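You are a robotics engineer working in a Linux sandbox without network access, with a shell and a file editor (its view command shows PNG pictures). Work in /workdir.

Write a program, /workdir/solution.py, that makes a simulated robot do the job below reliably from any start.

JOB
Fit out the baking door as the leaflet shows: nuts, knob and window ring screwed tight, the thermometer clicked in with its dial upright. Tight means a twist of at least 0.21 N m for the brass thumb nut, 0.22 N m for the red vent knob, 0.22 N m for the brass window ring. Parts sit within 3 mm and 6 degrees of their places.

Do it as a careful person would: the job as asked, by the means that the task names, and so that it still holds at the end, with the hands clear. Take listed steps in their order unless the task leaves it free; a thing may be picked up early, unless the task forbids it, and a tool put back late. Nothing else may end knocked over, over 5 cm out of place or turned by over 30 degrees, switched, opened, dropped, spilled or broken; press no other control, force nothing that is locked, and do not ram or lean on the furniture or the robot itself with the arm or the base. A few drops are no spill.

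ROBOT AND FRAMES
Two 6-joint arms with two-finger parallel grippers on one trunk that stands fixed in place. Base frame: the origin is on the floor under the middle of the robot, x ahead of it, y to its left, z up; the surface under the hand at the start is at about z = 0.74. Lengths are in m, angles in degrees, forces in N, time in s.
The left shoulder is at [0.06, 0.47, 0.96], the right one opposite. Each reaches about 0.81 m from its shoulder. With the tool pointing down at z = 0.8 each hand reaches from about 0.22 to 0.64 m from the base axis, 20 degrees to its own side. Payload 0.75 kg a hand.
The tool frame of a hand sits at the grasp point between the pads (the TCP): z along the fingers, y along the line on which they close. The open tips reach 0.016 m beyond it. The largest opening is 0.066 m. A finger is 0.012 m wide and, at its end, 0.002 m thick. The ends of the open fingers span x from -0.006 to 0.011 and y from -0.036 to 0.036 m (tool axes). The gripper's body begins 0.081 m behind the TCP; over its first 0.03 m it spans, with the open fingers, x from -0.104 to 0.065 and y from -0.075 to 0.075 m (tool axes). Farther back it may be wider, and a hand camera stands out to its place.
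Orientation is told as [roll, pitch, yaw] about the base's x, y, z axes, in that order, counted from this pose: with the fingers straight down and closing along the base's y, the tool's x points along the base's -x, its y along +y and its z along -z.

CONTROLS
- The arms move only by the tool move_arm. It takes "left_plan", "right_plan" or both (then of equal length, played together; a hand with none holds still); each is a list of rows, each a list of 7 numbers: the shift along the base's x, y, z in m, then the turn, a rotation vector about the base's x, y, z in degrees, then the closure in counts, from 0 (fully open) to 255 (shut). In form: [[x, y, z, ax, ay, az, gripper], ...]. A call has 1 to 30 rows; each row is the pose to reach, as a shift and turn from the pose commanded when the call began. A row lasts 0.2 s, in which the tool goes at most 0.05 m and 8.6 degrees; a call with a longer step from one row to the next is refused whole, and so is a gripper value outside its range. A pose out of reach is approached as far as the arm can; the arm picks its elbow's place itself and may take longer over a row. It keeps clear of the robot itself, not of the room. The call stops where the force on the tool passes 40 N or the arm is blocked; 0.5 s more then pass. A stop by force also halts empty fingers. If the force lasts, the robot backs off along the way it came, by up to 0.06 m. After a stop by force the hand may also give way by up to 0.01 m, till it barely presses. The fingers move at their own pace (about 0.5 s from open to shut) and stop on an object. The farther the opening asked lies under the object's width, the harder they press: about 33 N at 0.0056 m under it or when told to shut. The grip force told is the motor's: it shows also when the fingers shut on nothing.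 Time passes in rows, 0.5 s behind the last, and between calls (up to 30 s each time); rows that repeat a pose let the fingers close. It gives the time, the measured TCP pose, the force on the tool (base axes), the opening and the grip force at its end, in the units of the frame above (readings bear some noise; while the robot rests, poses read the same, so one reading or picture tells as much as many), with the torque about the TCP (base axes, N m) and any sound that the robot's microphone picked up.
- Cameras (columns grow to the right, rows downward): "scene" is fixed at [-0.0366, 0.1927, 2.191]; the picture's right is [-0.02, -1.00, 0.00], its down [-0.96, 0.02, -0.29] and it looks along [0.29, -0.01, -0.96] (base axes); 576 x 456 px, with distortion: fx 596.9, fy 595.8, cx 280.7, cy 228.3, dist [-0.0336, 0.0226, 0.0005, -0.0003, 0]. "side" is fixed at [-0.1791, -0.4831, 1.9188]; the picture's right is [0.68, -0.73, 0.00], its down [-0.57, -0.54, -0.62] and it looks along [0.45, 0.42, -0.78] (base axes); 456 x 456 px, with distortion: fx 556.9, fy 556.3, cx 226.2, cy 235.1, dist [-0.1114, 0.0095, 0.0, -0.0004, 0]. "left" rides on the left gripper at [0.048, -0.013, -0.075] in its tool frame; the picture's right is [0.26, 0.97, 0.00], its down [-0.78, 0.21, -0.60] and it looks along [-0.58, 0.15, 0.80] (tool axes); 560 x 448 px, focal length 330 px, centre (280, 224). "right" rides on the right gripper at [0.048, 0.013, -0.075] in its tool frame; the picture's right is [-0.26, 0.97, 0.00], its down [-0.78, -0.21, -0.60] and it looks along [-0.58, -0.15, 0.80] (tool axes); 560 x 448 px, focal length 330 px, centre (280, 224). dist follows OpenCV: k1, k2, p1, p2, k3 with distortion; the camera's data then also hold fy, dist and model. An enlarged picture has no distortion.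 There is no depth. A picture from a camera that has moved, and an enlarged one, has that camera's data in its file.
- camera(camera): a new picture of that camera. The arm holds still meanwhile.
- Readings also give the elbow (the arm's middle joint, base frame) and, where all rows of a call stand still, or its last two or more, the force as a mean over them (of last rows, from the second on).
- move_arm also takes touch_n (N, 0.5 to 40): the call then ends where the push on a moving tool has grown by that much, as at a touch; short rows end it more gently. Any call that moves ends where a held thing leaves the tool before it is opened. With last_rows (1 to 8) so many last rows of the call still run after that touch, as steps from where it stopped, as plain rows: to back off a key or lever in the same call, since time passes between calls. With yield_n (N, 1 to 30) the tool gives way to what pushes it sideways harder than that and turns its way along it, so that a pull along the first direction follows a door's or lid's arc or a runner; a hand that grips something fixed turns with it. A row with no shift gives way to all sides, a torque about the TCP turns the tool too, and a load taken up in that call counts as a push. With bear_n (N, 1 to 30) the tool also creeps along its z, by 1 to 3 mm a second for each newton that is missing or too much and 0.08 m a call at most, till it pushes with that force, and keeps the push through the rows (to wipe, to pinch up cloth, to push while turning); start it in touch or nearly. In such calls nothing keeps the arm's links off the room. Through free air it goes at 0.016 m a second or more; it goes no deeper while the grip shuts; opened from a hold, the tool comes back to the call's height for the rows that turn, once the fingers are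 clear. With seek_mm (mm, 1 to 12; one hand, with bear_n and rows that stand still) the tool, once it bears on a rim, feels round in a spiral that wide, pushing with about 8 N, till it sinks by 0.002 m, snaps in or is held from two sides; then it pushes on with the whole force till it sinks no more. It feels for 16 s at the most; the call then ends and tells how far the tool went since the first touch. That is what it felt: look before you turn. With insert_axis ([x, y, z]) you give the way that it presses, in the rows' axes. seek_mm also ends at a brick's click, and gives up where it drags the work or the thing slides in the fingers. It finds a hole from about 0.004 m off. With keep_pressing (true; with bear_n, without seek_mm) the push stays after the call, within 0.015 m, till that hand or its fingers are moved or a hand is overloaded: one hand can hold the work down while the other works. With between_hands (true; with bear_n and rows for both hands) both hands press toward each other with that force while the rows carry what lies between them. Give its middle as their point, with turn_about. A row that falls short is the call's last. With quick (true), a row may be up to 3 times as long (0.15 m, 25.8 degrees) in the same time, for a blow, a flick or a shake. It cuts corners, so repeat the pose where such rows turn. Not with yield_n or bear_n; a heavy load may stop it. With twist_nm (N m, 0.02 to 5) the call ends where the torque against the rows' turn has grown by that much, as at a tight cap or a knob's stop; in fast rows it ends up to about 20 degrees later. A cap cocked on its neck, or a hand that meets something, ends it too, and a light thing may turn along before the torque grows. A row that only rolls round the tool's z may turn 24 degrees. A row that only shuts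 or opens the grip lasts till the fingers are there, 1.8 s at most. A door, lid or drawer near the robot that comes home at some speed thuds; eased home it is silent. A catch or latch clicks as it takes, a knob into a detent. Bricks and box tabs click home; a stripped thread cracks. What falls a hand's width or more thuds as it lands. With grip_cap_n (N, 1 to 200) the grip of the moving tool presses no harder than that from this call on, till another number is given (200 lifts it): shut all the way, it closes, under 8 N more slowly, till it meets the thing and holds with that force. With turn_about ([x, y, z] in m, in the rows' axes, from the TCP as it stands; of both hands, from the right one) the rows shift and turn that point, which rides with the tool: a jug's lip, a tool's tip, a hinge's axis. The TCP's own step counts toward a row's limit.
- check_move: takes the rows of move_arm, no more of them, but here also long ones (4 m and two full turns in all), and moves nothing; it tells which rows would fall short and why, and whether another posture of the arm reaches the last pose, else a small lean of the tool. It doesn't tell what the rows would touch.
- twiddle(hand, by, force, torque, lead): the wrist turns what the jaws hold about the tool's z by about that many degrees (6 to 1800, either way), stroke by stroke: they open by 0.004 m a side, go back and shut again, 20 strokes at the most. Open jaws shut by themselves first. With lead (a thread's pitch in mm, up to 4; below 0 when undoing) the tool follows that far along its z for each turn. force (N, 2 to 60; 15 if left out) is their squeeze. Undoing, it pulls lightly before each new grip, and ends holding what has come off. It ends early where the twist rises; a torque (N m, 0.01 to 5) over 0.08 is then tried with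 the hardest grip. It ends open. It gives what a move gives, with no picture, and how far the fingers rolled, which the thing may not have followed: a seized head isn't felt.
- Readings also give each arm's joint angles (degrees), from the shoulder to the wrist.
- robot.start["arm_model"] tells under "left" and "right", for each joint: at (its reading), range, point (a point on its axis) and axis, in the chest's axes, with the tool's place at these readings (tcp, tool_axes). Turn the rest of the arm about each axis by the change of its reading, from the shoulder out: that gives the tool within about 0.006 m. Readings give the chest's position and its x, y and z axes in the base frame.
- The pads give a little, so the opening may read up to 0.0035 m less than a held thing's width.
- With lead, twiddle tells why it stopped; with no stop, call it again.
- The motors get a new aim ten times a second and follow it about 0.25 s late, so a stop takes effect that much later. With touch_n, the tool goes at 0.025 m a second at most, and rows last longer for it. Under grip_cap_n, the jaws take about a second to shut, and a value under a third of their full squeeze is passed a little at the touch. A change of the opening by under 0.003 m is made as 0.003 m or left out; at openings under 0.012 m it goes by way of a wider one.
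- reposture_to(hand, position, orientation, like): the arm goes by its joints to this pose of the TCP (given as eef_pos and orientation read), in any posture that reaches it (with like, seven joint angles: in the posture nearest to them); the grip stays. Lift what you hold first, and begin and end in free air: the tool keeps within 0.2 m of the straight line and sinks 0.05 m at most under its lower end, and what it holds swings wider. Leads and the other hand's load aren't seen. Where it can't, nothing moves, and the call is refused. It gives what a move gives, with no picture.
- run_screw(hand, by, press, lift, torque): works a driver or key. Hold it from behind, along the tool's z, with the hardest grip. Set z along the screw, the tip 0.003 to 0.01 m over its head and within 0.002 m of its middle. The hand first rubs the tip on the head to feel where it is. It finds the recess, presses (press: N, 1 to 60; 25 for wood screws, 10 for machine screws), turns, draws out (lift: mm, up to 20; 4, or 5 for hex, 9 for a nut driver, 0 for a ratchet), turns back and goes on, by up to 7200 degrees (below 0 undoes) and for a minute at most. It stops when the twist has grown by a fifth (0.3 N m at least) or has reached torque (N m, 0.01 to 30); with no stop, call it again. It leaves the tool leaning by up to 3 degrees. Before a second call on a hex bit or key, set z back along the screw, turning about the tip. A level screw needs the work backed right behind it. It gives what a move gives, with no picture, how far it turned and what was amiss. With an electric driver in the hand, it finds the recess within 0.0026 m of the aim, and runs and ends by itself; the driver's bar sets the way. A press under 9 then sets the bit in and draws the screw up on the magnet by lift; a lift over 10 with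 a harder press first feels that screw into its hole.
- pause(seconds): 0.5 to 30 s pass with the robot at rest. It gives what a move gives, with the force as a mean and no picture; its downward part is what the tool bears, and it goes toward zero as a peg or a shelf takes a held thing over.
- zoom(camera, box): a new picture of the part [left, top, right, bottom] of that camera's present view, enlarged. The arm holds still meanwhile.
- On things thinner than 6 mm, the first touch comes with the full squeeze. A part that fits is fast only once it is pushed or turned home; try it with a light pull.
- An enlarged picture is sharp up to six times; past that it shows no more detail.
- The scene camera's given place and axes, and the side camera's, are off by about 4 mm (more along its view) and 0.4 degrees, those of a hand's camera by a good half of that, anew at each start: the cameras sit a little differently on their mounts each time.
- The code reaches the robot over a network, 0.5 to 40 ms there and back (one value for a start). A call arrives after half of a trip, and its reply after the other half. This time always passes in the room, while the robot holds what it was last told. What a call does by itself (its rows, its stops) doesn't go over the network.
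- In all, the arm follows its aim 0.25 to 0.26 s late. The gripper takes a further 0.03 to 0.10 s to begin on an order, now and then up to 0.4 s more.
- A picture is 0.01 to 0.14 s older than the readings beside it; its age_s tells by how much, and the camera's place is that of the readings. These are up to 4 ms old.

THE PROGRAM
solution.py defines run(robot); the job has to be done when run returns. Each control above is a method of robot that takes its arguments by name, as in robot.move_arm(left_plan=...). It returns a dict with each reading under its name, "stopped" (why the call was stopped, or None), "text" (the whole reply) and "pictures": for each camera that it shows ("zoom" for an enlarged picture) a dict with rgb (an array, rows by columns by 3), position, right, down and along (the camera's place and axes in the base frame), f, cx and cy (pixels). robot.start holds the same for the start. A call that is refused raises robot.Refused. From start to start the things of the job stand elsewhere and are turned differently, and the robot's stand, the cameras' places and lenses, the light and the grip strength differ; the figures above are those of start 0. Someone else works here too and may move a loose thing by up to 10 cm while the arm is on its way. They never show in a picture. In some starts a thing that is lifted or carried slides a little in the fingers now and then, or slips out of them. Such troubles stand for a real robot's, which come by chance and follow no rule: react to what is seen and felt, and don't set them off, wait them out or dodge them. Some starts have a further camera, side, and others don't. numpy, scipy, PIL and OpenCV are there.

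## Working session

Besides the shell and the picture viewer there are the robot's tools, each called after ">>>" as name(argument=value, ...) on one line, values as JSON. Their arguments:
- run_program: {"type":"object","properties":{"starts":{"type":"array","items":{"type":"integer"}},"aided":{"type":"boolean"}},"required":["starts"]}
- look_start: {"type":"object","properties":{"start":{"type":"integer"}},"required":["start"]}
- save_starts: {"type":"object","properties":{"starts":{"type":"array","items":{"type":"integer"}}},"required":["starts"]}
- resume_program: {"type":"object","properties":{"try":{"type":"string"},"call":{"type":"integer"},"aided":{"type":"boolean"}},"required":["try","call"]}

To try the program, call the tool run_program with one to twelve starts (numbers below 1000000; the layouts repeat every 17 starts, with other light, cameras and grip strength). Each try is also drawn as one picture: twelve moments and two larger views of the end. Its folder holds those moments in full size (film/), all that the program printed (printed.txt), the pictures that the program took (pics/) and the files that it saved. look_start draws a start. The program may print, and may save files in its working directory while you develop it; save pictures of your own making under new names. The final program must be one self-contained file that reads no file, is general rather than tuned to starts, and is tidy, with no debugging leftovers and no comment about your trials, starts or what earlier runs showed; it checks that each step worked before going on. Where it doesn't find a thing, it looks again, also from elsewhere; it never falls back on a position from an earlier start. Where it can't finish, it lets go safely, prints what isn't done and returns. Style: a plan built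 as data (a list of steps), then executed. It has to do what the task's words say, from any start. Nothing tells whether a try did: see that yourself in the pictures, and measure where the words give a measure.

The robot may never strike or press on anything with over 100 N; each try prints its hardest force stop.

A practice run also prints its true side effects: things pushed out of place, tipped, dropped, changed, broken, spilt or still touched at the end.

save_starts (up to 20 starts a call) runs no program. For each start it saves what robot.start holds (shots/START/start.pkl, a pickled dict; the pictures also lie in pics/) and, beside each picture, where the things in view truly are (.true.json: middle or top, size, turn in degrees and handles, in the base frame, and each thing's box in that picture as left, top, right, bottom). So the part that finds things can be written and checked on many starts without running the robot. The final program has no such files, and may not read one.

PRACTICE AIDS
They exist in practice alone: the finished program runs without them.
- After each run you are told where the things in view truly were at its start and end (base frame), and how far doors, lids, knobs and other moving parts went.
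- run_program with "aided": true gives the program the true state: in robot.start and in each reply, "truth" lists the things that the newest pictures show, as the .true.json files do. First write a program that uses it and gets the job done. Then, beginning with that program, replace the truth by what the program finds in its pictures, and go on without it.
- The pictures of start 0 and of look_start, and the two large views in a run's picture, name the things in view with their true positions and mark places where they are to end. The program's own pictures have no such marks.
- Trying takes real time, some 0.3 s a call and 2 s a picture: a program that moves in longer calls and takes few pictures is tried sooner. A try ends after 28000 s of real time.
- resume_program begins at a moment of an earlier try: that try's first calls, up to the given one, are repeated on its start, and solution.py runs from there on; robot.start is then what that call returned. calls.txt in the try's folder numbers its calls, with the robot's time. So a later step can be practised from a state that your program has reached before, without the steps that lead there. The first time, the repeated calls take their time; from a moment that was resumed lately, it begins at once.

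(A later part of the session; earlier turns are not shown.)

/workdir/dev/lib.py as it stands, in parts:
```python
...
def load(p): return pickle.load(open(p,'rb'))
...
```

```bash
cd /workdir; cat src/50_scan.py src/60_room.py
```

```text
# ---------------------------------------------------------------------------------- the bench from the fixed camera

FAR_LEFT, CELL, TILE, TILES = np.array([0.88, 0.82]), 0.8 * MM, 460, (2, 4)


def overview(robot):
    """The bench, pieced together from enlarged pictures and redrawn as if the camera looked straight down."""
    scene = View(robot.start["pictures"]["scene"])
    eye = scene.pose.p
    cy, cx = (FAR_LEFT - eye[:2]) / CELL
    picture = dict(rgb=np.zeros((TILES[0] * TILE, TILES[1] * TILE, 3), np.uint8), f=(eye[2] - TABLE) / CELL, cx=cx, cy=cy,
                   position=eye, right=[0, -1, 0], down=[-1, 0, 0], along=-UP)
    plan = View(picture)
    corners = np.float32([(0, 0), (TILE, 0), (TILE, TILE), (0, TILE)])
    for row, column in np.ndindex(TILES):
        points = np.array([plan.on_level(pixel, TABLE) for pixel in corners + TILE * np.array([column, row])])
        pixels = scene.project(points)
        box = np.r_[np.maximum(pixels.min(0) - 3, 0), np.minimum(pixels.max(0) + 3, scene.size)]
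        if (box[2:] - box[:2]).min() > 20:
            tile = View(robot.zoom(camera="scene", box=box.tolist())["pictures"]["zoom"])
            warp = cv2.getPerspectiveTransform(np.float32(tile.project(points)), corners)
            picture["rgb"][row * TILE:(row + 1) * TILE, column * TILE:(column + 1) * TILE] = cv2.warpPerspective(
                tile.rgb, warp, (TILE, TILE), flags=cv2.INTER_CUBIC)
    return View(picture)


class Survey:
    """Finds things in an overview by their colour and silhouette.

    A colour is given by samples: the logarithms of red and blue against green and of the
    brightness, each relative to the bench's own.
    """
    COLOURS = {"bench": [(0, 0, 0), (0, 0, -0.5), (0.02, -0.05, -0.25), (-0.03, 0.03, -0.3)],
               "teal": [(-0.03, 0.15, 0.27), (0.02, 0.2, 0.1)],
               "white": [(0.2, 0.19, 0.62), (0.15, 0.24, 0.4), (0.13, 0.08, 0), (0.15, 0.2, 0), (0.12, 0.08, -0.35)],
               "brass": [(0.41, -0.8, 0.25), (0.25, -0.7, -0.4), (0.36, -0.5, 0.2), (0.15, -0.4, -0.4)],
               "wood": [(0.5, -0.19, 0.04), (0.42, -0.22, -0.5), (0.42, -0.12, 0.3)],
               "red": [(0.93, 0.16, -0.45), (0.7, 0.1, -0.1)],
               "iron": [(0.25, 0.2, -0.52)]}

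    def __init__(self, plan):
        self.plan = plan
        small = cv2.resize(plan.smooth, None, fx=0.5, fy=0.5, interpolation=cv2.INTER_AREA) + 2
        green = (small[..., 1] > 1.05 * small[..., 0]) & (small[..., 1] > 1.2 * small[..., 2])
        ratios = np.log(small / np.median(small[green], axis=0))
        tones = ratios[..., [0, 2, 1]] - ratios[..., 1:2] * np.float32([1, 1, 0])
        gaps = np.array([np.min([((tones - np.float32(sample)) ** 2) @ np.float32([1, 1, 0.05]) for sample in samples], 0)
                         for samples in self.COLOURS.values()])
        self.masks = {name: np.uint8(gaps.argmin(0) == k) for k, name in enumerate(self.COLOURS)}
        bench = cv2.morphologyEx(self.masks["bench"], cv2.MORPH_OPEN, np.ones((15, 15)))
        cv2.fillConvexPoly(bench, cv2.convexHull(cv2.findNonZero(bench)), 1)
        self.masks["any"] = 1 - self.masks["bench"]
        for mask in self.masks.values():
            mask *= bench

    def draw(self, image, hulls, value, corner=0, margin=0):
        for hull in hulls:
            outline = cv2.convexHull(np.int32(8 * ((self.plan.project(hull) - 0.5) / 2 - corner)))
            cv2.fillConvexPoly(image, outline, value, shift=3)
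            if margin:
                cv2.polylines(image, [outline], True, value, 2 * margin, shift=3)
        return image

    def ignore(self, hulls, colours=None, margin=2):
        for colour in colours or self.masks:
            self.draw(self.masks[colour], hulls, 0, margin=margin)

    def blobs(self, colour, least, most):
        """The middle (a pixel of the overview), the reach and the filled picture of each patch of about this area."""
        mask = cv2.morphologyEx(self.masks[colour], cv2.MORPH_OPEN, np.ones((2, 2)))
        for contour in cv2.findContours(mask, cv2.RETR_EXTERNAL, cv2.CHAIN_APPROX_SIMPLE)[0]:
            if least < cv2.contourArea(contour) * (2 * CELL) ** 2 < most:
                middle, reach = cv2.minEnclosingCircle(contour)
                yield 2 * np.array(middle), reach, cv2.drawContours(self.masks[colour].copy(), [contour], 0, 1, -1)

    def overlay(self, mask, hulls, pose, reach):
        """Shift the thing to where its silhouette covers the mask best; gives a score up to 1 and that pose."""
        hulls = [pose.apply(hull) for hull in hulls]
        pixels = self.plan.project(np.vstack(hulls)) / 2
        corner, reach = np.floor(pixels.min(0)) - 5, int(reach)
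        size = (pixels.max(0) - corner + 6).astype(int)
        inside = self.draw(np.zeros(size[::-1], np.float32), hulls, 1, corner)
        around = cv2.dilate(inside, np.ones((7, 7))) - cv2.dilate(inside, np.ones((2, 2)))
        window = cv2.warpAffine(mask, np.c_[np.eye(2), reach - corner], tuple(map(int, size + 2 * reach)))
        scores = cv2.matchTemplate(np.float32(window), inside / inside.sum() - around / around.sum(), cv2.TM_CCORR)
        _, score, _, at = cv2.minMaxLoc(scores)
        return score, pose.shifted(np.r_[2 * CELL * (reach - np.array(at[::-1])), 0])

    def find_door(self):
        fits = [self.overlay(mask, DOOR.hulls[:1], Pose(self.plan.on_level(middle, TABLE), rot_z(yaw)), 40)
                for middle, _, mask in self.blobs("iron", 0.05, 0.3) for yaw in range(-90, 91, 5)]
        score, door = max(fits, key=lambda fit: fit[0], default=(0, None))
        if score < 0.5:
            raise Trouble("the door is not to be seen")
        match = Match(self.plan, DOOR.outline, lambda x: self.plan.pose.inverse() @ door.nudged(x),
                      [10, 10, 0.01, 0.001, 0.001, 3], (14, 9, 5, 3, 2))
        return door.nudged(match.x)

    def find_leaflet(self):
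        """The leaflet's hulls, from the two corners on which it stands."""
        solid = cv2.morphologyEx(self.masks["any"], cv2.MORPH_CLOSE, np.ones((3, 3)))
        solid = cv2.morphologyEx(solid, cv2.MORPH_OPEN, np.ones((37, 61)))
        contours = cv2.findContours(solid, cv2.RETR_EXTERNAL, cv2.CHAIN_APPROX_SIMPLE)[0]
        if not contours:
            return []
        edge = np.array([self.plan.on_level(2 * pixel, TABLE) for pixel in max(contours, key=cv2.contourArea)[:, 0]])
        left, right = (edge[(edge @ [-1, side, 0]).argmax()] for side in (0.5, -0.5))
        return [Pose((left + right) / 2, rot_z(heading(left - right) - 90)).apply(hull) for hull in LEAFLET]

    def candidates(self, kind, door):
        """For each patch that may be such a part: how well it fits, and the part."""
        shape = kind.shape
        area = shape.radius ** 2 if isinstance(shape, Turned) else shape.size[0] * shape.size[1] / np.pi
        for middle, reach, mask in self.blobs(kind.colour, (0.3 if kind is THERMOMETER else 0.8) * area, 0.004 + 6 * area):
            level = DOOR.level(door, self.plan.on_level(middle, TABLE + DOOR.TOP))
            place = self.plan.on_level(middle, level + shape.height / 3) - shape.height / 3 * UP
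            for tilt in kind.tilts:
                yaws = np.arange(0, kind.period, 4) if kind.period else np.arange(0, 360, 12) if tilt % 180 else [0]
                guesses = [kind.resting(place, yaw, tilt) for yaw in yaws]
                fits = sorted((self.overlay(mask, shape.hulls, guess, 0.6 * reach + 4) for guess in guesses),
                              key=lambda fit: -fit[0])
                for score, pose in fits[:len(fits) if kind is DISC else 3]:
                    if score > 0.4:
                        pose, match = refine(self.plan, shape, pose, [2, 2, 0.01, 0.01, 0.01, 5], 2 * MM)
                        unusual = tilt == 180 or tilt > 0 and kind is not THERMOMETER
                        yield score + 0.6 * match.share - 0.15 * unusual, Part(kind, pose)

    def find_parts(self, wanted, door):
        """Share out the patches among the wanted kinds, so that all fit as well as may be."""
        found = [candidate for kind in dict.fromkeys(wanted) for candidate in self.candidates(kind, door)]
        leaders, fits = [], {}
        for score, part in sorted(found, key=lambda candidate: -candidate[0]):
            shared = [k for k, other in enumerate(leaders)
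                      if norm(part.centre - other.centre) < max(0.025, min(other.kind.shape.radius + 0.005, 0.05))]
            leaders += [] if shared else [part]
            fits.setdefault((part.kind, shared[0] if shared else len(leaders) - 1), (score, part))
        scores = np.array([[fits.get((kind, k), [0])[0] for k in range(len(leaders) + 1)] for kind in wanted])
        chosen = zip(*linear_sum_assignment(scores.reshape(len(wanted), len(leaders) + 1), maximize=True))
        for row,k in zip(*linear_sum_assignment(scores, maximize=True)):
            if scores[row,k]>0:fits[wanted[row],k][1].score=scores[row,k]
        return [fits[wanted[row], k][1] for row, k in chosen if scores[row, k] > 0.8]


# ---------------------------------------------------------------------------------- room to move

CARRY_HEIGHT = TABLE + 0.125


def skin(hull, spacing):
    """Points all over the faces of an eight-cornered hull."""
    counts = [int(2 + max(norm(hull[a] - hull[b]), norm(hull[c] - hull[d])) / spacing)
              for a, b, c, d in ((0, 1, 4, 5), (0, 3, 4, 7), (0, 4, 2, 6))]
    cells = np.stack(np.meshgrid(*[np.linspace(0, 1, n) for n in counts]), -1).reshape(-1, 3)
    u, v, w = cells[((cells == 0) | (cells == 1)).any(1)].T[..., None]
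    near, far = ((1 - v) * ((1 - u) * a + u * b) + v * ((1 - u) * d + u * c) for a, b, c, d in (hull[:4], hull[4:]))
    return (1 - w) * near + w * far


class Room:
    """The heights of everything on the bench, as they are and widened by growing margins."""
    CELL, CORNER, CELLS = 2 * MM, np.array([-0.2, -0.9]), (600, 900)
    MARGINS = (3, 7, 14)
    FINGER = skin(Hand.FINGER, 6 * MM)
    CARRIAGE = skin(Hand.CARRIAGE, 12 * MM)
    BODY = np.vstack([skin(hull, 14 * MM) for hull in Hand.BODY])

    def __init__(self, hulls):
        heights = np.full(self.CELLS, TABLE, np.float32)
        for hull in sorted(hulls, key=lambda hull: hull[:, 2].max()):
            cv2.fillConvexPoly(heights, cv2.convexHull(self.cells(hull)[:, ::-1].astype(np.int32)), hull[:, 2].max())
        self.heights = [cv2.dilate(heights, cv2.getStructuringElement(cv2.MORPH_ELLIPSE, (k, k)))
                        for k in 2 * (np.array(self.MARGINS + (22,)) // 2) + 1]

    def cells(self, points):
        return np.round((points[:, :2] - self.CORNER) / self.CELL).astype(int)

    def intrusion(self, points, level):
        at = np.clip(self.cells(points), 0, np.array(self.CELLS) - 1)
        return float((self.heights[level][at[:, 0], at[:, 1]] - points[:, 2]).max())

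    def crowding(self, tool, opening):
        """0 if the hand has ample room here, more as it nears something, infinite if it touches."""
        fingers = tool.apply(np.vstack(Hand.both(self.FINGER, opening)))
        body = tool.apply(np.vstack(Hand.both(self.CARRIAGE, opening) + [self.BODY]))
        for level, cost in enumerate((np.inf, 25, 6)):
            if self.intrusion(fingers, level) > 0 or self.intrusion(body, level + 1) > -(4 + 5 * level) * MM:
                return cost
        return 0

    def lets_pass(self, arm, stations, load):
        """Whether the hand and the points of its load stay well clear on a swing through the stations."""
        points = np.vstack(Hand.both(self.FINGER, arm.width) + [self.BODY, load])
        for a, b in zip([arm.q] + stations, stations):
            for share in np.linspace(0, 1, int(3 + np.abs(b - a).max() / 3))[1:-1]:
                if self.intrusion(arm.chain.tool(a + share * (b - a)).apply(points), 2) > -8 * MM:
                    return False
        return True


@dataclass
class Grasp:
    """A way to hold a kind of part: the hand faces yaw in the part's frame and leans from its axis.

    With a roll of 90 degrees it pinches the thermometer's dial by its faces instead of its rim.
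    """
    kind: Kind
    yaw: float
    lean: float
    roll: float = 0

    def tool(self, pose):
        axes = tool_axes(self.yaw, self.lean) @ rot_z(self.roll)
        pads = [0 if self.lean == 0 else 2.5, 0, 30 if self.roll else 8 if self.kind is THERMOMETER else 13]
        return pose @ Pose(MM * (self.kind.pinch * UP - axes @ pads), axes)

    @property
    def width(self):
        return (15 if self.roll else self.kind.width) * MM

    @property
    def opening(self):
        return min(self.width + 14 * MM, FULL_OPENING)


NO_LOAD = np.zeros((0, 3))
HAND_CORNERS = np.vstack(Hand.jaws(FULL_OPENING) + Hand.BODY)


def aloft(tool, load=NO_LOAD):
    """The tool's pose straight above this one at which hand and load clear everything on the door."""
    lowest = tool.apply(np.vstack([HAND_CORNERS, load]))[:, 2].min()
    return tool.raised(max(CARRY_HEIGHT - lowest, 0.02))


def strain(arm, room, grasp, pose, lifted=True):
    """How awkward it is for the arm to hold a part at this pose so; infinite if it cannot."""
    tool = grasp.tool(pose)
    if tool.R[2, 2] > -0.48 or abs(tool.R[2, 1]) > 0.15:
        return np.inf
    q, leeway = arm.chain.joints(tool), arm.chain.leeway(tool)
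    if leeway < 0 or q[2] < 39:
        return np.inf
    if lifted:
        leeway = min(leeway, 4 + arm.chain.leeway(aloft(tool, tool.local(pose.apply(np.vstack(grasp.kind.shape.hulls))))))
    if leeway < 2:
        return np.inf
    lean = angle_between(tool.R[:, 2], -UP)
    posture = 0.02 * np.abs(q[[3, 5]]).sum() + 0.5 * max(52 - q[2], 0) + max(8 - leeway, 0)
    return room.crowding(tool, grasp.opening) + 0.2 * lean + 0.004 * lean ** 2 + posture


class Router:
    """Chooses the arm and the grasp with which to carry a part, by way of a resting place if need be."""
    RESTS = MM * np.array([(x, side * y, 0) for side in (1, -1)
                           for x, y in ((-110, 120), (-65, 120), (25, 130), (-110, 250), (20, 250))] + [(35, 0, 0)])

    def __init__(self, arms, room, kind):
        self.arms, self.room, self.kind, self.known = arms, room, kind, {}
        self.styles = [(lean, 0) for lean in range(-152, 153, 8)] + [(90, 90), (90, -90)] * (kind is THERMOMETER)

    def holds(self, arm, pose, style):
        """The strain and yaw of each grasp that is possible at this pose."""
        if (arm, pose, style) not in self.known:
            yaws = (0, 180) if self.kind is BAR else (90, 270) if 20 < pose.tilt < 160 else range(0, 360, 15)
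            strains = [(strain(arm, self.room, Grasp(self.kind, yaw, *style), pose), yaw) for yaw in yaws]
            self.known[arm, pose, style] = [item for item in strains if item[0] < np.inf]
        return self.known[arm, pose, style]

    def leg(self, source, target):
        """The least strain, with its arm, its grasp and the target turned to suit."""
        best = (np.inf,)
        for arm in self.arms:
            for style in self.styles:
                if all(abs(pose.tilt - abs(style[0])) < 62 for pose in (source, target)):
                    pairs = [(a + b, start, end) for a, start in self.holds(arm, source, style)
                             for b, end in self.holds(arm, target, style) if (end - start) % (self.kind.period or 1) == 0]
                    if pairs and min(pairs)[0] < best[0]:
                        cost, start, end = min(pairs)
                        best = (cost, arm, Grasp(self.kind, start, *style), target @ Pose(R=rot_z(end - start)))
        return best

    def rests(self, source, door):
        """Free places on the door and beside it, with the part upright or lying."""
        lying = self.kind is THERMOMETER or source.tilt > 120
        yaws = range(0, 360, 45) if lying else (0, 45, 90, 135) if self.kind is BAR else [0]
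        for place in door.apply(self.RESTS):
            place[2] = DOOR.level(door, place)
            for yaw in yaws:
                rest = self.kind.resting(place, door.yaw + yaw, 90 * lying)
                corners = rest.apply(np.vstack(self.kind.shape.hulls))
                points = np.vstack([place + share * (corners - place) for share in np.linspace(0, 1, 7)])
                points[:, 2] = place[2]
                if self.room.intrusion(points, 2) < MM and all(DOOR.level(door, point) == place[2] for point in corners):
                    yield rest

    def route(self, source, seat, door):
        """The whole way's strain, and the first leg's arm, grasp and target, and whether that is the seat."""
        cost, *leg = self.leg(source, seat)
        best = (cost, *leg, True)
        if cost > 45:
            for rest in self.rests(source, door):
                onward = self.leg(rest, seat)[0] + 30
                if onward < best[0]:
                    cost, *leg = self.leg(source, rest)
                    best = min(best, (cost + onward, *leg, False), key=lambda way: way[0])
        return best


def turning_grasp(arms, room, kind, seat):
    """The arm and the grasp that turn a seated part best, and by how much they can turn it clockwise."""
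    best = (np.inf,)
    for arm in arms:
        for lean in (0, 12, 20, 28, 36, 44, -12, -20, -28):
            yaws = range(0, 360, 5)
            strains = [strain(arm, room, Grasp(kind, yaw, lean), seat, lifted=False) for yaw in yaws]
            joints = [arm.chain.joints(Grasp(kind, yaw, lean).tool(seat)) for yaw in yaws]
            for first in range(72):
                run = []
                while len(run) < (26 if lean else 66) and strains[first - len(run)] < np.inf and (
                        not run or np.abs(joints[first - len(run)] - joints[first - len(run) + 1]).max() < 15):
                    run.append(strains[first - len(run)])
                stroke, grasp = 5 * len(run) - 5, Grasp(kind, yaws[first], lean)
                if stroke >= 20 and np.mean(run) + 1500 / stroke < best[0] and strain(arm, room, grasp, seat) < np.inf:
                    best = (np.mean(run) + 1500 / stroke, arm, grasp, stroke)
    if best[0] == np.inf:
        raise Trouble(f"no hand can turn the {kind.name}")
    return best[1:]
```

```bash
cd /workdir; cat /tmp/70_old.py; cat dev/hooks.py dev/build.py dev/lib.py dev/c1.py dev/c5.py dev/c6.py dev/show.py dev/mont.py dev/fake.py
```

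```text
# ---------------------------------------------------------------------------------- handling

NO_LOAD = np.zeros((0, 3))
LEVEL = ([1, 0, 0], [0, 1, 0])


def travel(arm, room, tool, load=NO_LOAD):
    """Rise clear of everything and swing to above the given pose."""
    if arm.tool.p[2] < aloft(arm.tool, load).p[2] - 0.025:
        arm.glide(aloft(arm.tool, load))
    goal = arm.chain.joints(aloft(tool, load))
    if goal is None:
        raise Trouble(f"the {arm.side} arm cannot reach that far")
    drawn_in = [drawn_back(arm, q) for q in (arm.q, goal)]
    for stations in ([goal], drawn_in[:1] + [goal], drawn_in[1:] + [goal], drawn_in + [goal]):
        if room.lets_pass(arm, stations, load):
            break
    arm.swing(*stations)


def drawn_back(arm, q):
    """Joint angles with the hand turned as it is, but higher up and at a middling reach."""
    _, wrist, tool = arm.chain.links(q)
    drawn = arm.shoulder + rot_z(q[0]) @ [0.38, 0, max(wrist[2] - arm.shoulder[2] + 0.06, 0.2)]
    back = arm.chain.joints(tool.shifted(drawn - wrist))
    return q if back is None else back


def parking(arm):
    """Out to the side, where the arm hides nothing on the bench."""
    return Pose(arm.shoulder + rot_z(78 * arm.outward) @ [0.36, 0, 0.05], tool_axes(78 * arm.outward))


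def calibrate(arm, room, door):
    """Look at the door with the hand turned in different ways until the arm's errors are known."""
    seen, fingers = 0, False
    for x, y, yaw, lean, roll, distance in ((-60, 60, 0, 15, 0, 0.33), (0, 0, 0, 12, 0, 0.29), (-20, 30, 65, 0, 15, 0.27),
                                            (-20, 30, -70, 5, -15, 0.27), (-70, 90, 150, -5, 0, 0.28),
                                            (-40, 40, -140, -5, 0, 0.28), (40, 0, -15, 25, 0, 0.27),
                                            (-60, 80, 30, 10, -10, 0.3), (-60, 80, -30, 10, 10, 0.3)):
        target = door.apply([x * MM, y * MM * arm.outward, DOOR.TOP])
        axes = tool_axes(heading(target - arm.shoulder) + yaw, lean) @ rot_x(roll)
        eye = target - distance * axes @ arm.mount.R @ unit([0, -0.27, 1])
        tool = Pose(eye - axes @ arm.mount.p, axes)
        tool = tool.shifted(unit((arm.shoulder - tool.p) * [1, 1, 0])
                            * max(norm(tool.p - Chain.HAND * axes[:, 2] - arm.shoulder) - 0.56, 0))
        if arm.chain.leeway(tool) < 0 or room.crowding(tool.raised(-0.03), FULL_OPENING):
            continue
        travel(arm, room, tool.raised(-0.02))
        fingers = fingers or arm.sight_fingers()
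        seen += arm.sight_door(door, rough=True)
        if seen >= 6 and fingers:
            break
    if seen < 4 or not fingers:
        raise Trouble(f"the {arm.side} camera could not make out the door")


def sight_part(arm, part, reach=16 * MM):
    """Fit a part that rests near where it is thought to be."""
    corners = np.vstack(part.hulls)
    view = arm.look(np.vstack([corners + shift for shift in grid(reach, reach, LEVEL)]))
    turns = np.arange(-6, 7, 3) if part.kind.period or part.pose.tilt > 20 else [0]
    guesses = [part.pose.turned_about(part.middle, rot_z(turn)) for turn in turns]
    pose, match = locate(view, part.kind.shape, guesses, grid(reach, MM, LEVEL), MM, [5, 5, 1.5, 0.3, 0.3, 4])
    return pose if match.share > 0.45 and match.count > 25 else None


def sight_held(arm, part, hold):
    """Fit the held part in the hand's picture; gives its pose in the tool frame."""
    tool, shape = arm.tool, part.kind.shape
    corners = hold.apply(np.vstack(shape.hulls))
    view = arm.look(tool.apply(np.vstack([corners + shift for shift in grid(4 * MM, 4 * MM, np.eye(3))])))
    tool = arm.tool
    pinch = hold.apply(part.kind.pinch * MM * UP)
    guesses = [tool @ hold.turned_about(pinch, rot_y(turn)) for turn in (-8, -4, 0, 4, 8)]
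    shifts = grid(6 * MM, 0.6 * MM, tool.R.T[[0, 2]])
    pose, match = locate(view, shape, guesses, shifts, 0.8 * MM, [3, 0.7, 3, 1, 4, 2], tool.R)
    if match.share < 0.45 or match.count < 25:
        raise Trouble(f"the {part.kind.name} is not in the hand as it should be")
    return tool.inverse() @ pose


def take(arm, room, part, grasp):
    """Pick the part up; gives its pose in the tool frame."""
    arm.opening = FULL_OPENING
    travel(arm, room, grasp.tool(part.pose))
    arm.glide(grasp.tool(part.pose).raised(0.06))
    pose = sight_part(arm, part)
    if pose is None:
        raise Trouble(f"the {part.kind.name} is not where it was")
    part.pose = pose
    tool = grasp.tool(pose)
    arm.opening = grasp.opening
    arm.settle(tool.raised(np.vstack(part.hulls)[:, 2].max() - part.middle[2] + 10 * MM), within=0.8 * MM)
    arm.settle(tool, within=0.6 * MM, step=0.01)
    arm.grip(0, rows=3)
    if abs(arm.width / MM - part.kind.width + 1.5) > 3.5:
        arm.grip(grasp.opening, rows=2)
        raise Trouble(f"the fingers did not close on the {part.kind.name}")
    return arm.tool.inverse() @ pose


def pressing(arm, point, newtons):
    """The joints' leads with which this point of the tool frame presses straight down."""
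    return -newtons * arm.slopes(arm.q, point)[2] * MM * np.degrees(1) / arm.STIFFNESS


def lower(arm, home, tip, entry, force=4):
    """Feed a held part down its guide, by short steps at first; gives how far above home it stopped."""
    stalls = 0
    while stalls < 3:
        height = -arm.miss(home, tip)[2]
        step = 3 * MM if height > entry - 6 * MM or stalls else float(np.clip(height - 2 * MM, 3 * MM, 12 * MM))
        arm.glide(home.raised(height - step), tip, step=6 * MM, touching=True,
                  push=pressing(arm, tip, force * stalls / 2))
        gained = height + arm.miss(home, tip)[2]
        stalls = stalls + 1 if gained < 0.3 * step else 0
        if height - gained < -1 * MM or stalls and height - gained < 1.2 * MM:
            break
    return -arm.miss(home, tip)[2]


def bring(arm, room, door, hiding, part, hold, seat, entry):
    """Carry the part to just over its guide, aimed by sight; gives its pose in the tool frame."""
    load = hold.apply(np.vstack(part.kind.shape.hulls))
    over = (seat @ hold.inverse()).raised(entry)
    travel(arm, room, over, load)
    arm.glide(over.raised(min(0.025, arm.tool.p[2] - over.p[2] - 0.005)))
    hold = sight_held(arm, part, hold)
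    part.pose = arm.tool @ hold
    arm.sight_door(door, hiding + part.hulls)
    arm.settle((seat @ hold.inverse()).raised(entry + 3 * MM), hold.p, within=0.3 * MM, step=0.008)
    return hold


def let_go(arm, grasp):
    arm.relax()
    arm.grip(grasp.opening, rows=2)
    arm.glide(arm.tool.raised(0.05), step=0.015)
    arm.opening = FULL_OPENING


def turning_range(arm, room, grasp, seat):
    """The turns of the seated part, from the least to the greatest, through which the hand can hold it."""
    ends = []
    for sense in (-5, 5):
        turn, q = 0, arm.chain.joints(grasp.tool(seat))
        while q is not None and abs(turn) < 330:
            tool = grasp.tool(Pose(seat.p, rot_z(turn + sense) @ seat.R))
            if arm.chain.leeway(tool) < 1 or room.crowding(tool, grasp.opening) == np.inf:
                break
            q, before = arm.chain.joints(tool), q
            if np.abs(q - before).max() > 25:
                break
            turn += sense
        ends.append(turn)
    return ends


def twist(arm, grasp, seat, turn, **options):
    """Turn the hand that holds a part at this seat about the part's axis; gives the seat so turned."""
    if grasp.lean == 0:
        path = [arm.q - turn * np.eye(6)[5]]
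    else:
        turns = np.linspace(0, turn, int(2 + abs(turn) / 6))[1:]
        path = [arm.chain.joints(grasp.tool(Pose(seat.p, rot_z(t) @ seat.R))) for t in turns]
    arm.drive(path, **options)
    return Pose(seat.p, rot_z(turn) @ seat.R)
import pickle as _pk, time as _time, traceback as _tb
np.set_printoptions(precision=2, suppress=True, linewidth=220)
_OUT = open('dev.txt', 'w'); _REC = []; _T = [0.0]; _N = [0]
def log(*a):
    print('[%d %.0f]' % (_N[0], _T[0]), *a, file=_OUT, flush=True)
class Spy:
    def __init__(s, robot): s._r = robot; s.start = robot.start; s.Refused = robot.Refused
    def __getattr__(s, name):
        f = getattr(s._r, name)
        def g(**k):
            r = f(**k); _N[0] += 1
            if r.get('time') is not None: _T[0] = r['time']
            if name not in ('camera', 'zoom'):
                head = r['text'].split('time:')[0].strip(); tail = r['text'].split('chest axes')[-1].split('\n', 1)[1:]
                if head or r.get('stopped') or tail: log('  TEXT', name, r.get('stopped'), '|', head, '|', tail)
            if r.get('truth'): s.truth = r['truth']
            return r
        return g
def _wrap(owner, name, after):
    f = owner[name] if isinstance(owner, dict) else getattr(owner, name)
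    def g(*a, **k):
        r = f(*a, **k); after(r, *a, **k); return r
    if isinstance(owner, dict): owner[name] = g
    else: setattr(owner, name, g)
def _keep(tag, view, **more):
    _REC.append(dict(tag=tag, n=_N[0], png=cv2.imencode('.png', view.rgb)[1].tobytes(), f=view.f, c=view.centre, p=view.pose.p, R=view.pose.R, free=np.packbits(view.free), **more))
def _after_locate(r, view, shape, guesses, *a, **k):
    pose, m = r; name = [k.name for k in KINDS if k.shape is shape]
    log('locate', name, 'share %.2f n %d sc %.2f' % (m.share, m.count, m.scatter), 'd', pose.offset_from(guesses[len(guesses) // 2]), 'p', pose.p * 1e3, 'tilt %.1f' % pose.tilt)
    g = guesses[len(guesses) // 2]
    _keep('locate', view, kind=name, pp=pose.p, pR=pose.R, gp=g.p, gR=g.R, px=m.pixels(m.rows[:, :3], m.x) if m.count else None, good=m.good if m.count else None)
_wrap(globals(), 'locate', _after_locate)
_sd = Arm.sight_door
def _sight_door(self, *a, **k):
    t = self.tool; n = len(self.sightings); r = _sd(self, *a, **k); log('door', self.side, r, self.tool.offset_from(t)); return r
Arm.sight_door = _sight_door
def _after_glide(r, self, goal, tip=np.zeros(3), **k):
    log('  glide', self.side[0], 'z %.1f' % (goal.apply(tip)[2] * 1e3), 'miss', self.miss(goal, tip) * 1e3, goal.offset_from(self.tool)[3:], 'play', self.play, 'F', self.force, 'w %.1f' % (self.width * 1e3), 'push' if np.any(k.get('push', 0)) else '')
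_wrap(Arm, 'glide', _after_glide)
_wrap(Arm, 'grip', lambda r, self, *a, **k: log('  grip', a, k, 'w %.1f' % (self.width * 1e3), self.squeeze))
_wrap(Arm, 'swing', lambda r, self, *st: log('  swing', len(st), 'q', self.q.round(0), 'miss', self.chain.tool(st[-1]).offset_from(self.tool)))
_wrap(Arm, 'trim', lambda r, self, shift, tip: log('  trim', shift[:2] * 1e3, 'play', self.play))
def dump():
    _pk.dump(_REC, open('rec.pkl', 'wb'))
NAMES = {'long ceramic spacer': SPACER, 'wooden handle bar': BAR, 'steel vent disc': DISC, 'short brass collar': COLLAR, 'round sight glass': GLASS,
         'stepped ceramic bush': BUSH, 'brass thumb nut': NUT, 'red vent knob': KNOB, 'brass window ring': RING, 'oven thermometer': THERMOMETER}
"""python3 dev/build.py [tail.py ...]: concatenates src (+ dev hooks and tails) into solution.py"""
import glob,sys
s=''.join(open(f).read() for f in sorted(glob.glob('/workdir/src/*.py')))
if len(sys.argv)>1:
    s+='\n\n'+open('/workdir/dev/hooks.py').read()
    for t in sys.argv[1:]:s+='\n\n'+open(t).read()
compile(s,'s','exec');open('/workdir/solution.py','w').write(s);print(len(s.splitlines()),'lines')
import glob,pickle,json,sys,os
for _f in sorted(glob.glob('/workdir/src/*.py')):
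    exec(compile(open(_f).read(),_f,'exec'))
np.set_printoptions(precision=2,suppress=True,linewidth=200)
def load(p): return pickle.load(open(p,'rb'))
def tp(r,h):return Pose(r[h+'_eef_pos'],Rotation.from_euler('xyz',r[h+'_orientation'],degrees=True).as_matrix()@FINGERS_DOWN)
def truth(s): return json.load(open('/workdir/shots/%d/pics/000_scene.true.json'%(s%17)))['things']
exec(open('/workdir/dev/lib.py').read())
def view_of(e):
    rgb=cv2.imdecode(np.frombuffer(e['png'],np.uint8),1)
    v=View(dict(rgb=rgb,f=e['f'],cx=e['c'][0]+.5,cy=e['c'][1]+.5,position=e['p'],right=e['R'][:,0],down=e['R'][:,1],along=e['R'][:,2]))
    h,w=rgb.shape[:2];v.free=np.unpackbits(e['free'])[:h*w].reshape(h,w).copy();return v
def crop(v,c,r,S=380,pts=None,good=None,gain=1.3):
    k=S/2/r;im=cv2.warpAffine(v.rgb,np.array([[k,0,S/2-c[0]*k],[0,k,S/2-c[1]*k]]),(S,S),flags=cv2.INTER_CUBIC);im=np.clip(im*gain,0,255).astype(np.uint8)
    if pts is not None:
        for i,p in enumerate((pts-c)*k+S/2):cv2.circle(im,tuple(int(a) for a in np.round(p)),1,(0,0,255) if good is None or good[i] else (255,0,0),-1)
    return im
def sheet(L,cols,f='/tmp/m1.png'):
    L=L+[L[0]*0]*(-len(L)%cols);cv2.imwrite(f,np.vstack([np.hstack(L[i:i+cols]) for i in range(0,len(L),cols)])[...,::-1])
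exec(open('/workdir/dev/c1.py').read());import time
NAMES = {'long ceramic spacer': SPACER, 'wooden handle bar': BAR, 'steel vent disc': DISC, 'short brass collar': COLLAR, 'round sight glass': GLASS,
         'stepped ceramic bush': BUSH, 'brass thumb nut': NUT, 'red vent knob': KNOB, 'brass window ring': RING, 'oven thermometer': THERMOMETER}
L=[]
for n in map(int,sys.argv[1:]):
    v=view_of(load(f'plans/{n}.pkl'));t=time.time();S=Survey(v);door=S.find_door();S.ignore([door.apply(DOOR.rim)],['any','iron']);S.ignore([door.apply(h) for h in DOOR.hulls[1:]])
    lf=S.find_leaflet();S.ignore(lf);hs=S.find_parts(HOLDERS,door);ps=S.find_parts([k for k in KINDS for _ in range(k.count)],door)
    T=truth(n);d=[x for x in T if 'door' in x['name']][0];D=Pose([*d['centre'][:2],TABLE])@door.inverse();out=[]
    for p in ps:
        c=D.apply(p.pose.apply(p.kind.shape.height/2*UP));x=min([x for x in T if NAMES.get(x['name']) is p.kind],key=lambda x:norm(x['centre']-c),default=None)
        out.append('%s %.2f %s%s'%(p.kind.name.split()[-1],p.score,'%.0f'%(norm((x['centre']-c)[:2])*1e3) if x else '?',' T%.0f'%p.pose.tilt if p.pose.tilt>3 else ''))
    print(n,'%.1fs'%(time.time()-t),len(ps),[(round(h.kind.shape.height*1e3),round(h.score,2)) for h in hs],' | '.join(out))
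    im=v.rgb.copy()
    for h in lf+[q for p in ps+hs for q in p.hulls]:cv2.polylines(im,[cv2.convexHull(np.int32(v.project(h)))],True,(255,0,255),1)
    L.append(cv2.resize(im,(780,390),interpolation=cv2.INTER_AREA))
sheet(L,2)
exec(open('/workdir/dev/c1.py').read());import time
NAMES = {'long ceramic spacer': SPACER, 'wooden handle bar': BAR, 'steel vent disc': DISC, 'short brass collar': COLLAR, 'round sight glass': GLASS,
         'stepped ceramic bush': BUSH, 'brass thumb nut': NUT, 'red vent knob': KNOB, 'brass window ring': RING, 'oven thermometer': THERMOMETER}
class R0: pass
for n in map(int,sys.argv[1:]):
    r=R0();r.start=load(f'shots/{n}/start.pkl');arms=[Arm(r,'left'),Arm(r,'right')]
    v=view_of(load(f'plans/{n}.pkl'));S=Survey(v);door=S.find_door();S.ignore([door.apply(DOOR.rim)],['any','iron']);S.ignore([door.apply(h) for h in DOOR.hulls[1:]])
    lf=S.find_leaflet();S.ignore(lf);hs=S.find_parts(HOLDERS,door);ps=S.find_parts([k for k in KINDS for _ in range(k.count)],door)
    fixed=lf+[h for p in hs for h in p.hulls]+[h.pose.p+HOLDER_PLATE for h in hs]+[door.apply(h) for h in DOOR.hulls]+[rectangle(-200,185,-800,800,830)]
    at=lambda p,z=0,yaw=0:door@Pose(p+z*MM*UP,rot_z(yaw))
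    steps=[(GLASS,at(DOOR.WINDOW)),(BUSH,at(DOOR.SOCKET,-16)),(RING,at(DOOR.WINDOW,-7)),(THERMOMETER,at(DOOR.SOCKET,-32)),(SPACER,at(DOOR.STUDS[0])),(SPACER,at(DOOR.STUDS[1])),(BAR,at(DOOR.STUDS.mean(0),36,90)),(NUT,at(DOOR.STUDS[0],58)),(NUT,at(DOOR.STUDS[1],58)),(DISC,at(DOOR.VENT)),(COLLAR,at(DOOR.VENT,18)),(KNOB,at(DOOR.VENT,34))]
    done=[];out=[];t=time.time()
    for k,seat in steps:
        p=[p for p in ps if p.kind is k and p not in done][0];rm=Room(fixed+[h for o in ps if o is not p for h in o.hulls]);o=k.name.split()[-1]
        for i in range(3):
            w=Router(arms,rm,k).route(p.pose,seat,door)
            if w[0]==np.inf:o+=' NONE';break
            o+=' %.0f%s%d'%(w[0],w[1].side[0],w[2].lean);p.pose=w[3]
            if w[4]:break
        p.pose=seat;done.append(p)
        if k in(RING,NUT,KNOB,THERMOMETER):
            try:a,g,s=turning_grasp(arms,rm,k,seat);o+=' [%s%d %d]'%(a.side[0],g.lean,s)
            except Trouble:o+=' [NONE]'
        out.append(o)
    print(n,'%.0fs'%(time.time()-t),' | '.join(out),flush=True)
"""python3 dev/show.py rec.pkl idx,idx,... [cols] [size] : overlays of logged fits -> /tmp/m1.png"""
import sys,pickle,cv2,numpy as np
ims=[];S=int(sys.argv[4]) if len(sys.argv)>4 else 330;cols=int(sys.argv[3]) if len(sys.argv)>3 else 5
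for f,sel in zip(sys.argv[1].split('+'),sys.argv[2].split('+')):
  R=pickle.load(open(f if f.endswith('pkl') else 'runs/%s/rec.pkl'%f,'rb'))
  sel=None if sel=='all' else [int(x) for x in sel.split(',')]
  for e in R:
    if sel and e['n'] not in sel:continue
    im=cv2.imdecode(np.frombuffer(e['png'],np.uint8),1);h,w=im.shape[:2]
    im=np.clip(im*1.25,0,255).astype(np.uint8);fr=np.unpackbits(e['free'])[:h*w].reshape(h,w);im[cv2.Canny(fr*255,50,100)>0]=(255,0,255)
    if e.get('px') is not None:
        for p,g in zip(e['px'],e['good']):cv2.circle(im,tuple(int(a) for a in np.round(p)),2,(0,0,255) if g else (255,0,0),-1)
    im=cv2.resize(im,(S,int(S*.8)),interpolation=cv2.INTER_AREA);cv2.putText(im,'%d %s'%(e['n'],e['tag']),(4,14),0,.45,(255,255,0),1);ims.append(im)
ims+=[ims[0]*0]*(-len(ims)%cols)
cv2.imwrite('/tmp/m1.png',np.vstack([np.hstack(ims[i:i+cols]) for i in range(0,len(ims),cols)])[...,::-1])
import sys
from PIL import Image
out=sys.argv[1];cols=int(sys.argv[2]);sc=float(sys.argv[3]);fs=sys.argv[4:]
ims=[Image.open(f).convert('RGB') for f in fs]
w=max(i.width for i in ims);h=max(i.height for i in ims)
W=Image.new('RGB',(w*cols,h*((len(ims)+cols-1)//cols)))
for i,m in enumerate(ims):W.paste(m,((i%cols)*w,(i//cols)*h))
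if sc!=1:W=W.resize((int(W.width*sc),int(W.height*sc)),Image.LANCZOS)
W.save(out)
"""kinematic stand-in: checks that a dev program runs up to its first picture"""
import sys,pickle,os,numpy as np
from scipy.spatial.transform import Rotation as Rot
os.chdir('/tmp');ns={};exec(compile(open('/workdir/solution.py').read(),'solution.py','exec'),ns)
n=int(sys.argv[1]);import json
class R:
    class Refused(Exception):pass
    def __init__(s):
        s.start=pickle.load(open(f'/workdir/shots/{n}/start.pkl','rb'));s.start['truth']=json.load(open(f'/workdir/shots/{n}/pics/000_scene.true.json'))['things'];s.r=dict(s.start)
    def move_arm(s,**k):
        for h in('left','right'):
            P=k.get(h+'_plan')
            if P:
                P=np.array(P);assert len(P)<=30;Q=np.vstack([np.zeros(7),P]);assert np.linalg.norm(np.diff(Q[:,:3],axis=0),axis=1).max()<=.05
                r=Rot.from_rotvec(Q[:,3:6],degrees=True);assert np.degrees((r[1:]*r[:-1].inv()).magnitude()).max()<=8.6
                s.r[h+'_eef_pos']=np.array(s.r[h+'_eef_pos'])+P[-1,:3];s.r[h+'_orientation']=(r[-1]*Rot.from_euler('xyz',s.r[h+'_orientation'],degrees=True)).as_euler('xyz',degrees=True);print(h,len(P),end=';')
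        return s.r
    def reposture_to(s,**k):return s.r
    def camera(s,camera):return s.r
    def zoom(s,camera,box):return {'pictures':{'zoom':s.r['pictures'][camera]}}
ns['run'](R())
```

View /workdir/start0/pics/000_scene.png

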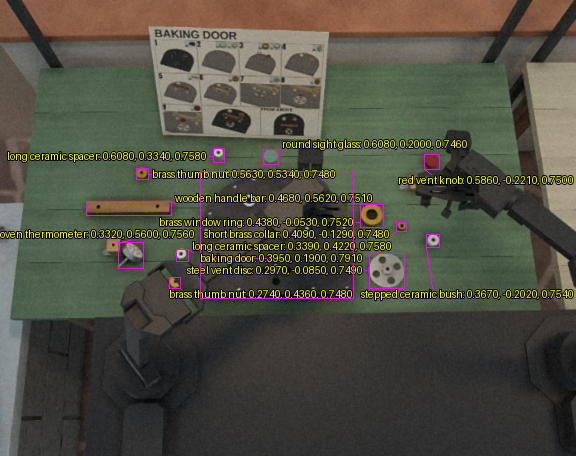

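```bash
cd /workdir; cat dev/e3.py | cut -c1-260; cat dev/e4.py | cut -c1-260; ls runs | tail -30; python3 -c "
import pickle
s=pickle.load(open('shots/0/start.pkl','rb'));print(s.keys());print(s['text'][:1500])"
```

```text
def door_hulls(door):
    return [door.apply(DOOR.rim)] + [door.apply(ring_of(r, top) + [x, y, 0]) for x, y, r, top in DOOR.posts]
def run(robot):
    try: run1(Spy(robot))
    except Exception: log(_tb.format_exc()); print(_tb.format_exc()[-600:])
    dump(); _pk.dump(PICS, open('pics.pkl', 'wb'))
PICS = []
def keep_pic(tag, p):
    p = dict(p); p['rgb'] = cv2.imencode('.png', p['rgb'])[1].tobytes(); PICS.append((tag, p))
def scene_pics(robot):
    p = robot.camera(camera='scene')['pictures']['scene']; keep_pic('scene', p); v = View(p)
    for y in (-340, 80, 500):
        px = v.project(np.vstack([rectangle(200, 760, y - 250, y + 250, z) for z in (740, 790)]))
        box = np.r_[np.maximum(px.min(0), 0), np.minimum(px.max(0), v.size)]
        keep_pic('tile', robot.zoom(camera='scene', box=box.tolist())['pictures']['zoom'])
def screw_test(robot, A, rm, g, seat, hold, part):
    lo, hi = turning_range(A, rm, g, seat); log('range', lo, hi)
    now, total, cap, z0 = 0, 0, 10, (A.tool @ hold).p[2]
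    A.relax(); A.grip(0, grip_cap_n=cap)
    def at(): return Pose([*seat.p[:2], (A.tool @ hold).p[2]], rot_z(now) @ seat.R)
    def step(d):
        nonlocal now, total
        caught = z0 - (A.tool @ hold).p[2] > 1.5 * MM or total > 700
        push = pressing(A, hold.p, 0 if caught else 5)
        twist(A, g, at(), -d, touching=True, push=push); now -= d; total += d
        tz = A.torque @ A.tool.R[:, 2]
        log('turn', total, 'cap', cap, 'foot', ((A.tool @ hold).p - seat.p) * 1e3, 'tz %.3f' % tz, 'T', A.torque, 'F', A.force, 'play', A.play, 'w %.1f sq %.1f' % (A.width * 1e3, A.squeeze), 'push' * int(np.any(push)))
        A.relax()
        return tz
    def back():
        nonlocal now
        s = at(); A.grip(g.opening, rows=2); log('opened', ((A.tool @ hold).p - seat.p) * 1e3)
        s = twist(A, g, s, hi - now); now = hi; log('back', A.miss(g.tool(s), hold.p) * 1e3)
        if g.lean: A.settle(g.tool(s), hold.p, within=MM)
        else: A.settle(A.tool.shifted(s.p - (A.tool @ hold).p), hold.p, within=MM)
        A.grip(0, rows=6); log('shut', ((A.tool @ hold).p - seat.p) * 1e3)
    hard = 0
    while total < 2600 and hard < 2:
        if now - 30 < lo: back()
        hard = hard + 1 if step(30 if g.lean else min(60, now - lo)) > 0.14 else 0
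    for cap in (10, 14, 18, 24, 200):
        if now - 30 < lo: back()
        A.grip(0, rows=3, grip_cap_n=cap)
        for d in (2, 4, 8, 16): step(d)
    part.pose = Pose([*seat.p[:2], (A.tool @ hold).p[2]])
def run1(robot):
    T = robot.start['truth']; seen = []; parts = []
    for t in T:
        if (t['name'], t['centre']) in seen: continue
        seen.append((t['name'], t['centre']))
        if t['name'] == 'baking door': door = Pose([*t['centre'][:2], TABLE])
        elif t['name'] in NAMES and t['tilt'] < 5: parts.append(Part(NAMES[t['name']], Pose([*t['centre'][:2], t['foot_top_z'][0]], rot_z(t['yaw']))))
        if t['name'] == 'oven thermometer': th = t
    lay = {82: 1, 96: 7, -10: 3, 132: 15, -48: 12, -90: 11, -139: 2, 7: 13, 99: 14}[round(th['yaw'])]; log('layout', lay)
    L, R = Arm(robot, 'left'), Arm(robot, 'right')
    for a in (L, R): a.aim = Pose(a.aim.p, FINGERS_DOWN)
    def room(but=None): return Room(door_hulls(door) + [h for p in parts if p is not but for h in p.hulls] + [rectangle(-200, 190, -800, 800, 830)])
    for a in (R, L): travel(a, room(), parking(a))
    scene_pics(robot)
    if lay == 2:
        for k in range(2):
            for d in (-140, 70, 70, 70, 70, -140):
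                try: L.drive([L.q + d * np.eye(6)[5]])
                except robot.Refused as e: log('refused', e)
                log('roll', L.q, L.force, L.torque)
            L.regain_aim(); log('regain', L.q, L.force)
    if lay in (12, 11, 2):
        for A in ((L, R) if lay == 12 else (L,)):
            calibrate(A, room(), door); log('errors', A.errors)
            todo = [(p.kind.name, p.pose.p, p.kind.shape.radius) for p in parts if lay == 12 and (p.pose.p[1] > door.p[1]) == (A is L) and p.kind is not BAR]
            todo = list({t[0]: t for t in todo}.values())
            if A is L: todo.append(('thermo', np.array(th['centre']) - [0, 0, .01], .04))
            for name, p, r in todo:
                for yaw, lean, h in ((0, 0, .085), (100, 0, .085), (-100, 22, .09)) + (((180, 0, .085), (0, 30, .11)) if name == 'thermo' else ()):
                    ax = tool_axes(heading(p - A.shoulder) + yaw, lean); tool = Pose(p + 0.01 * UP - h * ax[:, 2], ax)
                    if A.chain.leeway(tool) < 0 or A.chain.leeway(aloft(tool)) < 0 or room().crowding(tool, .066) == np.inf: continue
                    travel(A, room(), tool); A.glide(tool)
                    v = A.look(p + np.vstack([ring_of(r + .012, z) for z in (-.005, .045)])); _keep(name, v, pp=p)
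            travel(A, room(), parking(A))
        return
    A = L if lay in (1,) else R
    calibrate(A, room(), door); log('errors', A.errors)
    def at(p, z=0): return Pose(door.apply(p) + z * MM * UP)
    if A is L: steps = [(SPACER, at(DOOR.STUDS[0]), 71), (SPACER, at(DOOR.STUDS[1]), 71), (BAR, Pose(door.apply(DOOR.STUDS.mean(0)) + 36 * MM * UP, rot_z(90)), 35), (NUT, at(DOOR.STUDS[0], 58), 13), (NUT, at(DOOR.STUDS[1], 58), 13)]
    else: steps = [(GLASS, at(DOOR.WINDOW), 4), (RING, at(DOOR.WINDOW, -2), 15)] + ([(DISC, at(DOOR.VENT), 47), (COLLAR, at(DOOR.VENT, 18), 29), (KNOB, at(DOOR.VENT, 34), 13)] if lay == 13 else [])
    for kind, seat, entry in steps:
        best = (np.inf,); screwed = kind in (NUT, KNOB, RING)
        for part in [p for p in parts if p.kind is kind and not p.fitted]:
            rm = room(part)
            for lean in (0, 8, 16, 24):
                picks = [(strain(A, rm, Grasp(kind, yaw, lean), part.pose), yaw) for yaw in (range(0, 360, 15) if kind is not BAR else (0, 180))]
                for c, yaw in sorted(picks)[:(1 if not kind.period else 24)]:
                    g = Grasp(kind, yaw, lean)
                    if c >= best[0]: continue
                    seats = [Pose(seat.p, rot_z(turn) @ seat.R) for turn in np.arange(0, 360, kind.period or 15)]
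                    c2, s = min(((strain(A, rm, g, s), s) for s in seats), key=lambda t: t[0])
                    if screwed and c2 < np.inf:
                        lo, hi = turning_range(A, rm, g, s); c2 += 1500 / max(hi - lo, 1)
                    if c + c2 < best[0]: best = (c + c2, part, g, s)
        if best[0] == np.inf: log('no way', kind.name); continue
        c, part, g, seat = best; rm = room(part); log('=====', kind.name, c, g.yaw, g.lean, seat.yaw)
        hold = take(A, rm, part, g)
        hold = bring(A, rm, door, [h for p in parts if p.fitted for h in p.hulls], part, hold, seat, entry * MM)
        h = lower(A, seat @ hold.inverse(), hold.p, entry * MM); log('stopped at', h * 1e3)
        part.pose = A.tool @ hold; part.fitted = True
        try: hold = sight_held(A, part, hold)
        except Trouble: pass
        if screwed: screw_test(robot, A, rm, g, seat, hold, part)
        let_go(A, g)
        sight_part(A, part, 4 * MM)
    travel(A, room(), parking(A)); robot.camera(camera='scene')
def run(robot):
    robot = Spy(robot); A = Arm(robot, 'left'); D = []
    A.swing(A.nominal.joints(Pose([.45, .25, .97], tool_axes(-30))))
    u = rot_z(-30)[:, 0]; v = rot_z(-30)[:, 1]
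    def go(tag, d, r=(0, 0, 0), n=1):
        d = np.array(d, float) * MM; r = np.array(r, float)
        R = robot.move_arm(left_plan=[[*d, *r, 0]] * n); A.note(R); A.aim = Pose(A.aim.p + d, rot_vec(r) @ A.aim.R)
        D.append((tag, A.nominal.joints(A.aim), A.q.copy(), np.array(R['left_joint angles']), A.read_pose.p, A.force, A.torque))
    rng = np.random.default_rng(1)
    go('pre', [0, 0, -20])
    for k in range(10): go('shift2', [0, 0, -2])
    for k in range(12): go('shift.3', [0, 0, -.3])
    for k in range(10): go('tiny', [0, 0, -2], v * .001)
    for k in range(10): go('yaw', [0, 0, -2], [0, 0, .3])
    for k in range(12): go('pitch', [0, 0, -2], v * .1)
    for k in range(12): go('pitchrep', [0, 0, -2], v * .1, 3)
    for k in range(10): go('shift2b', [0, 0, -2])
    for k in range(10): go('rest', [0, 0, 0])
    for k in range(12): go('pitchonly', [0, 0, 0], -v * .15)
    for k in range(12): go('roll', [0, 0, 0], A.aim.R[:, 2] * 5)
    for k in range(10): go('shift6', [0, 0, 6])
    _pk.dump(D, open('D.pkl', 'wb'))
002_start0
003_start11
004_start0
004_start12
004_start2
004_start7
005_start1
005_start2
005_start5
006_start1
006_start7
007_start3
007_start5
008_start1
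008_start11
008_start12
008_start13
008_start2
008_start3
009_start5
dict_keys(['stopped', 'text', 'time', 'left_eef_pos', 'left_orientation', 'left_ft_force', 'left_torque', 'left_grip_width', 'left_grip_force', 'left_joint angles', 'left_elbow', 'right_eef_pos', 'right_orientation', 'right_ft_force', 'right_torque', 'right_grip_width', 'right_grip_force', 'right_joint angles', 'right_elbow', 'chest position', 'chest axes', 'pictures', 'arm_model'])
time: 0.0
left_eef_pos: [0.3284, 0.1325, 1.0435]
left_orientation: [0.6, 0.4, -0.1]
left_ft_force: [0.1, -0.7, -0.2]
left_torque: [0.02, -0.01, 0.02]
left_grip_width: 0.066
left_grip_force: 0.1
left_joint angles: [51.5, 14.7, 0.0, 73.8, 0.0, 92.2, 51.4]
left_elbow: [0.143, 0.3648, 1.235]
right_eef_pos: [0.382, -0.1689, 0.9925]
right_orientation: [-0.5, 0.6, 0.2]
right_ft_force: [0.7, 0.3, 0.1]
right_torque: [-0.02, -0.01, -0.05]
right_grip_width: 0.066
right_grip_force: 0.1
right_joint angles: [43.1, 17.3, 0.0, 79.8, 0.1, 83.8, 42.8]
right_elbow: [0.167, -0.3701, 1.2292]
chest position: [0.0001, -0.0002, 0.9601]
chest axes: [[1.0, 0.0, 0.0], [0.0, 1.0, 0.0], [0.0, 0.0, 1.0]]
```

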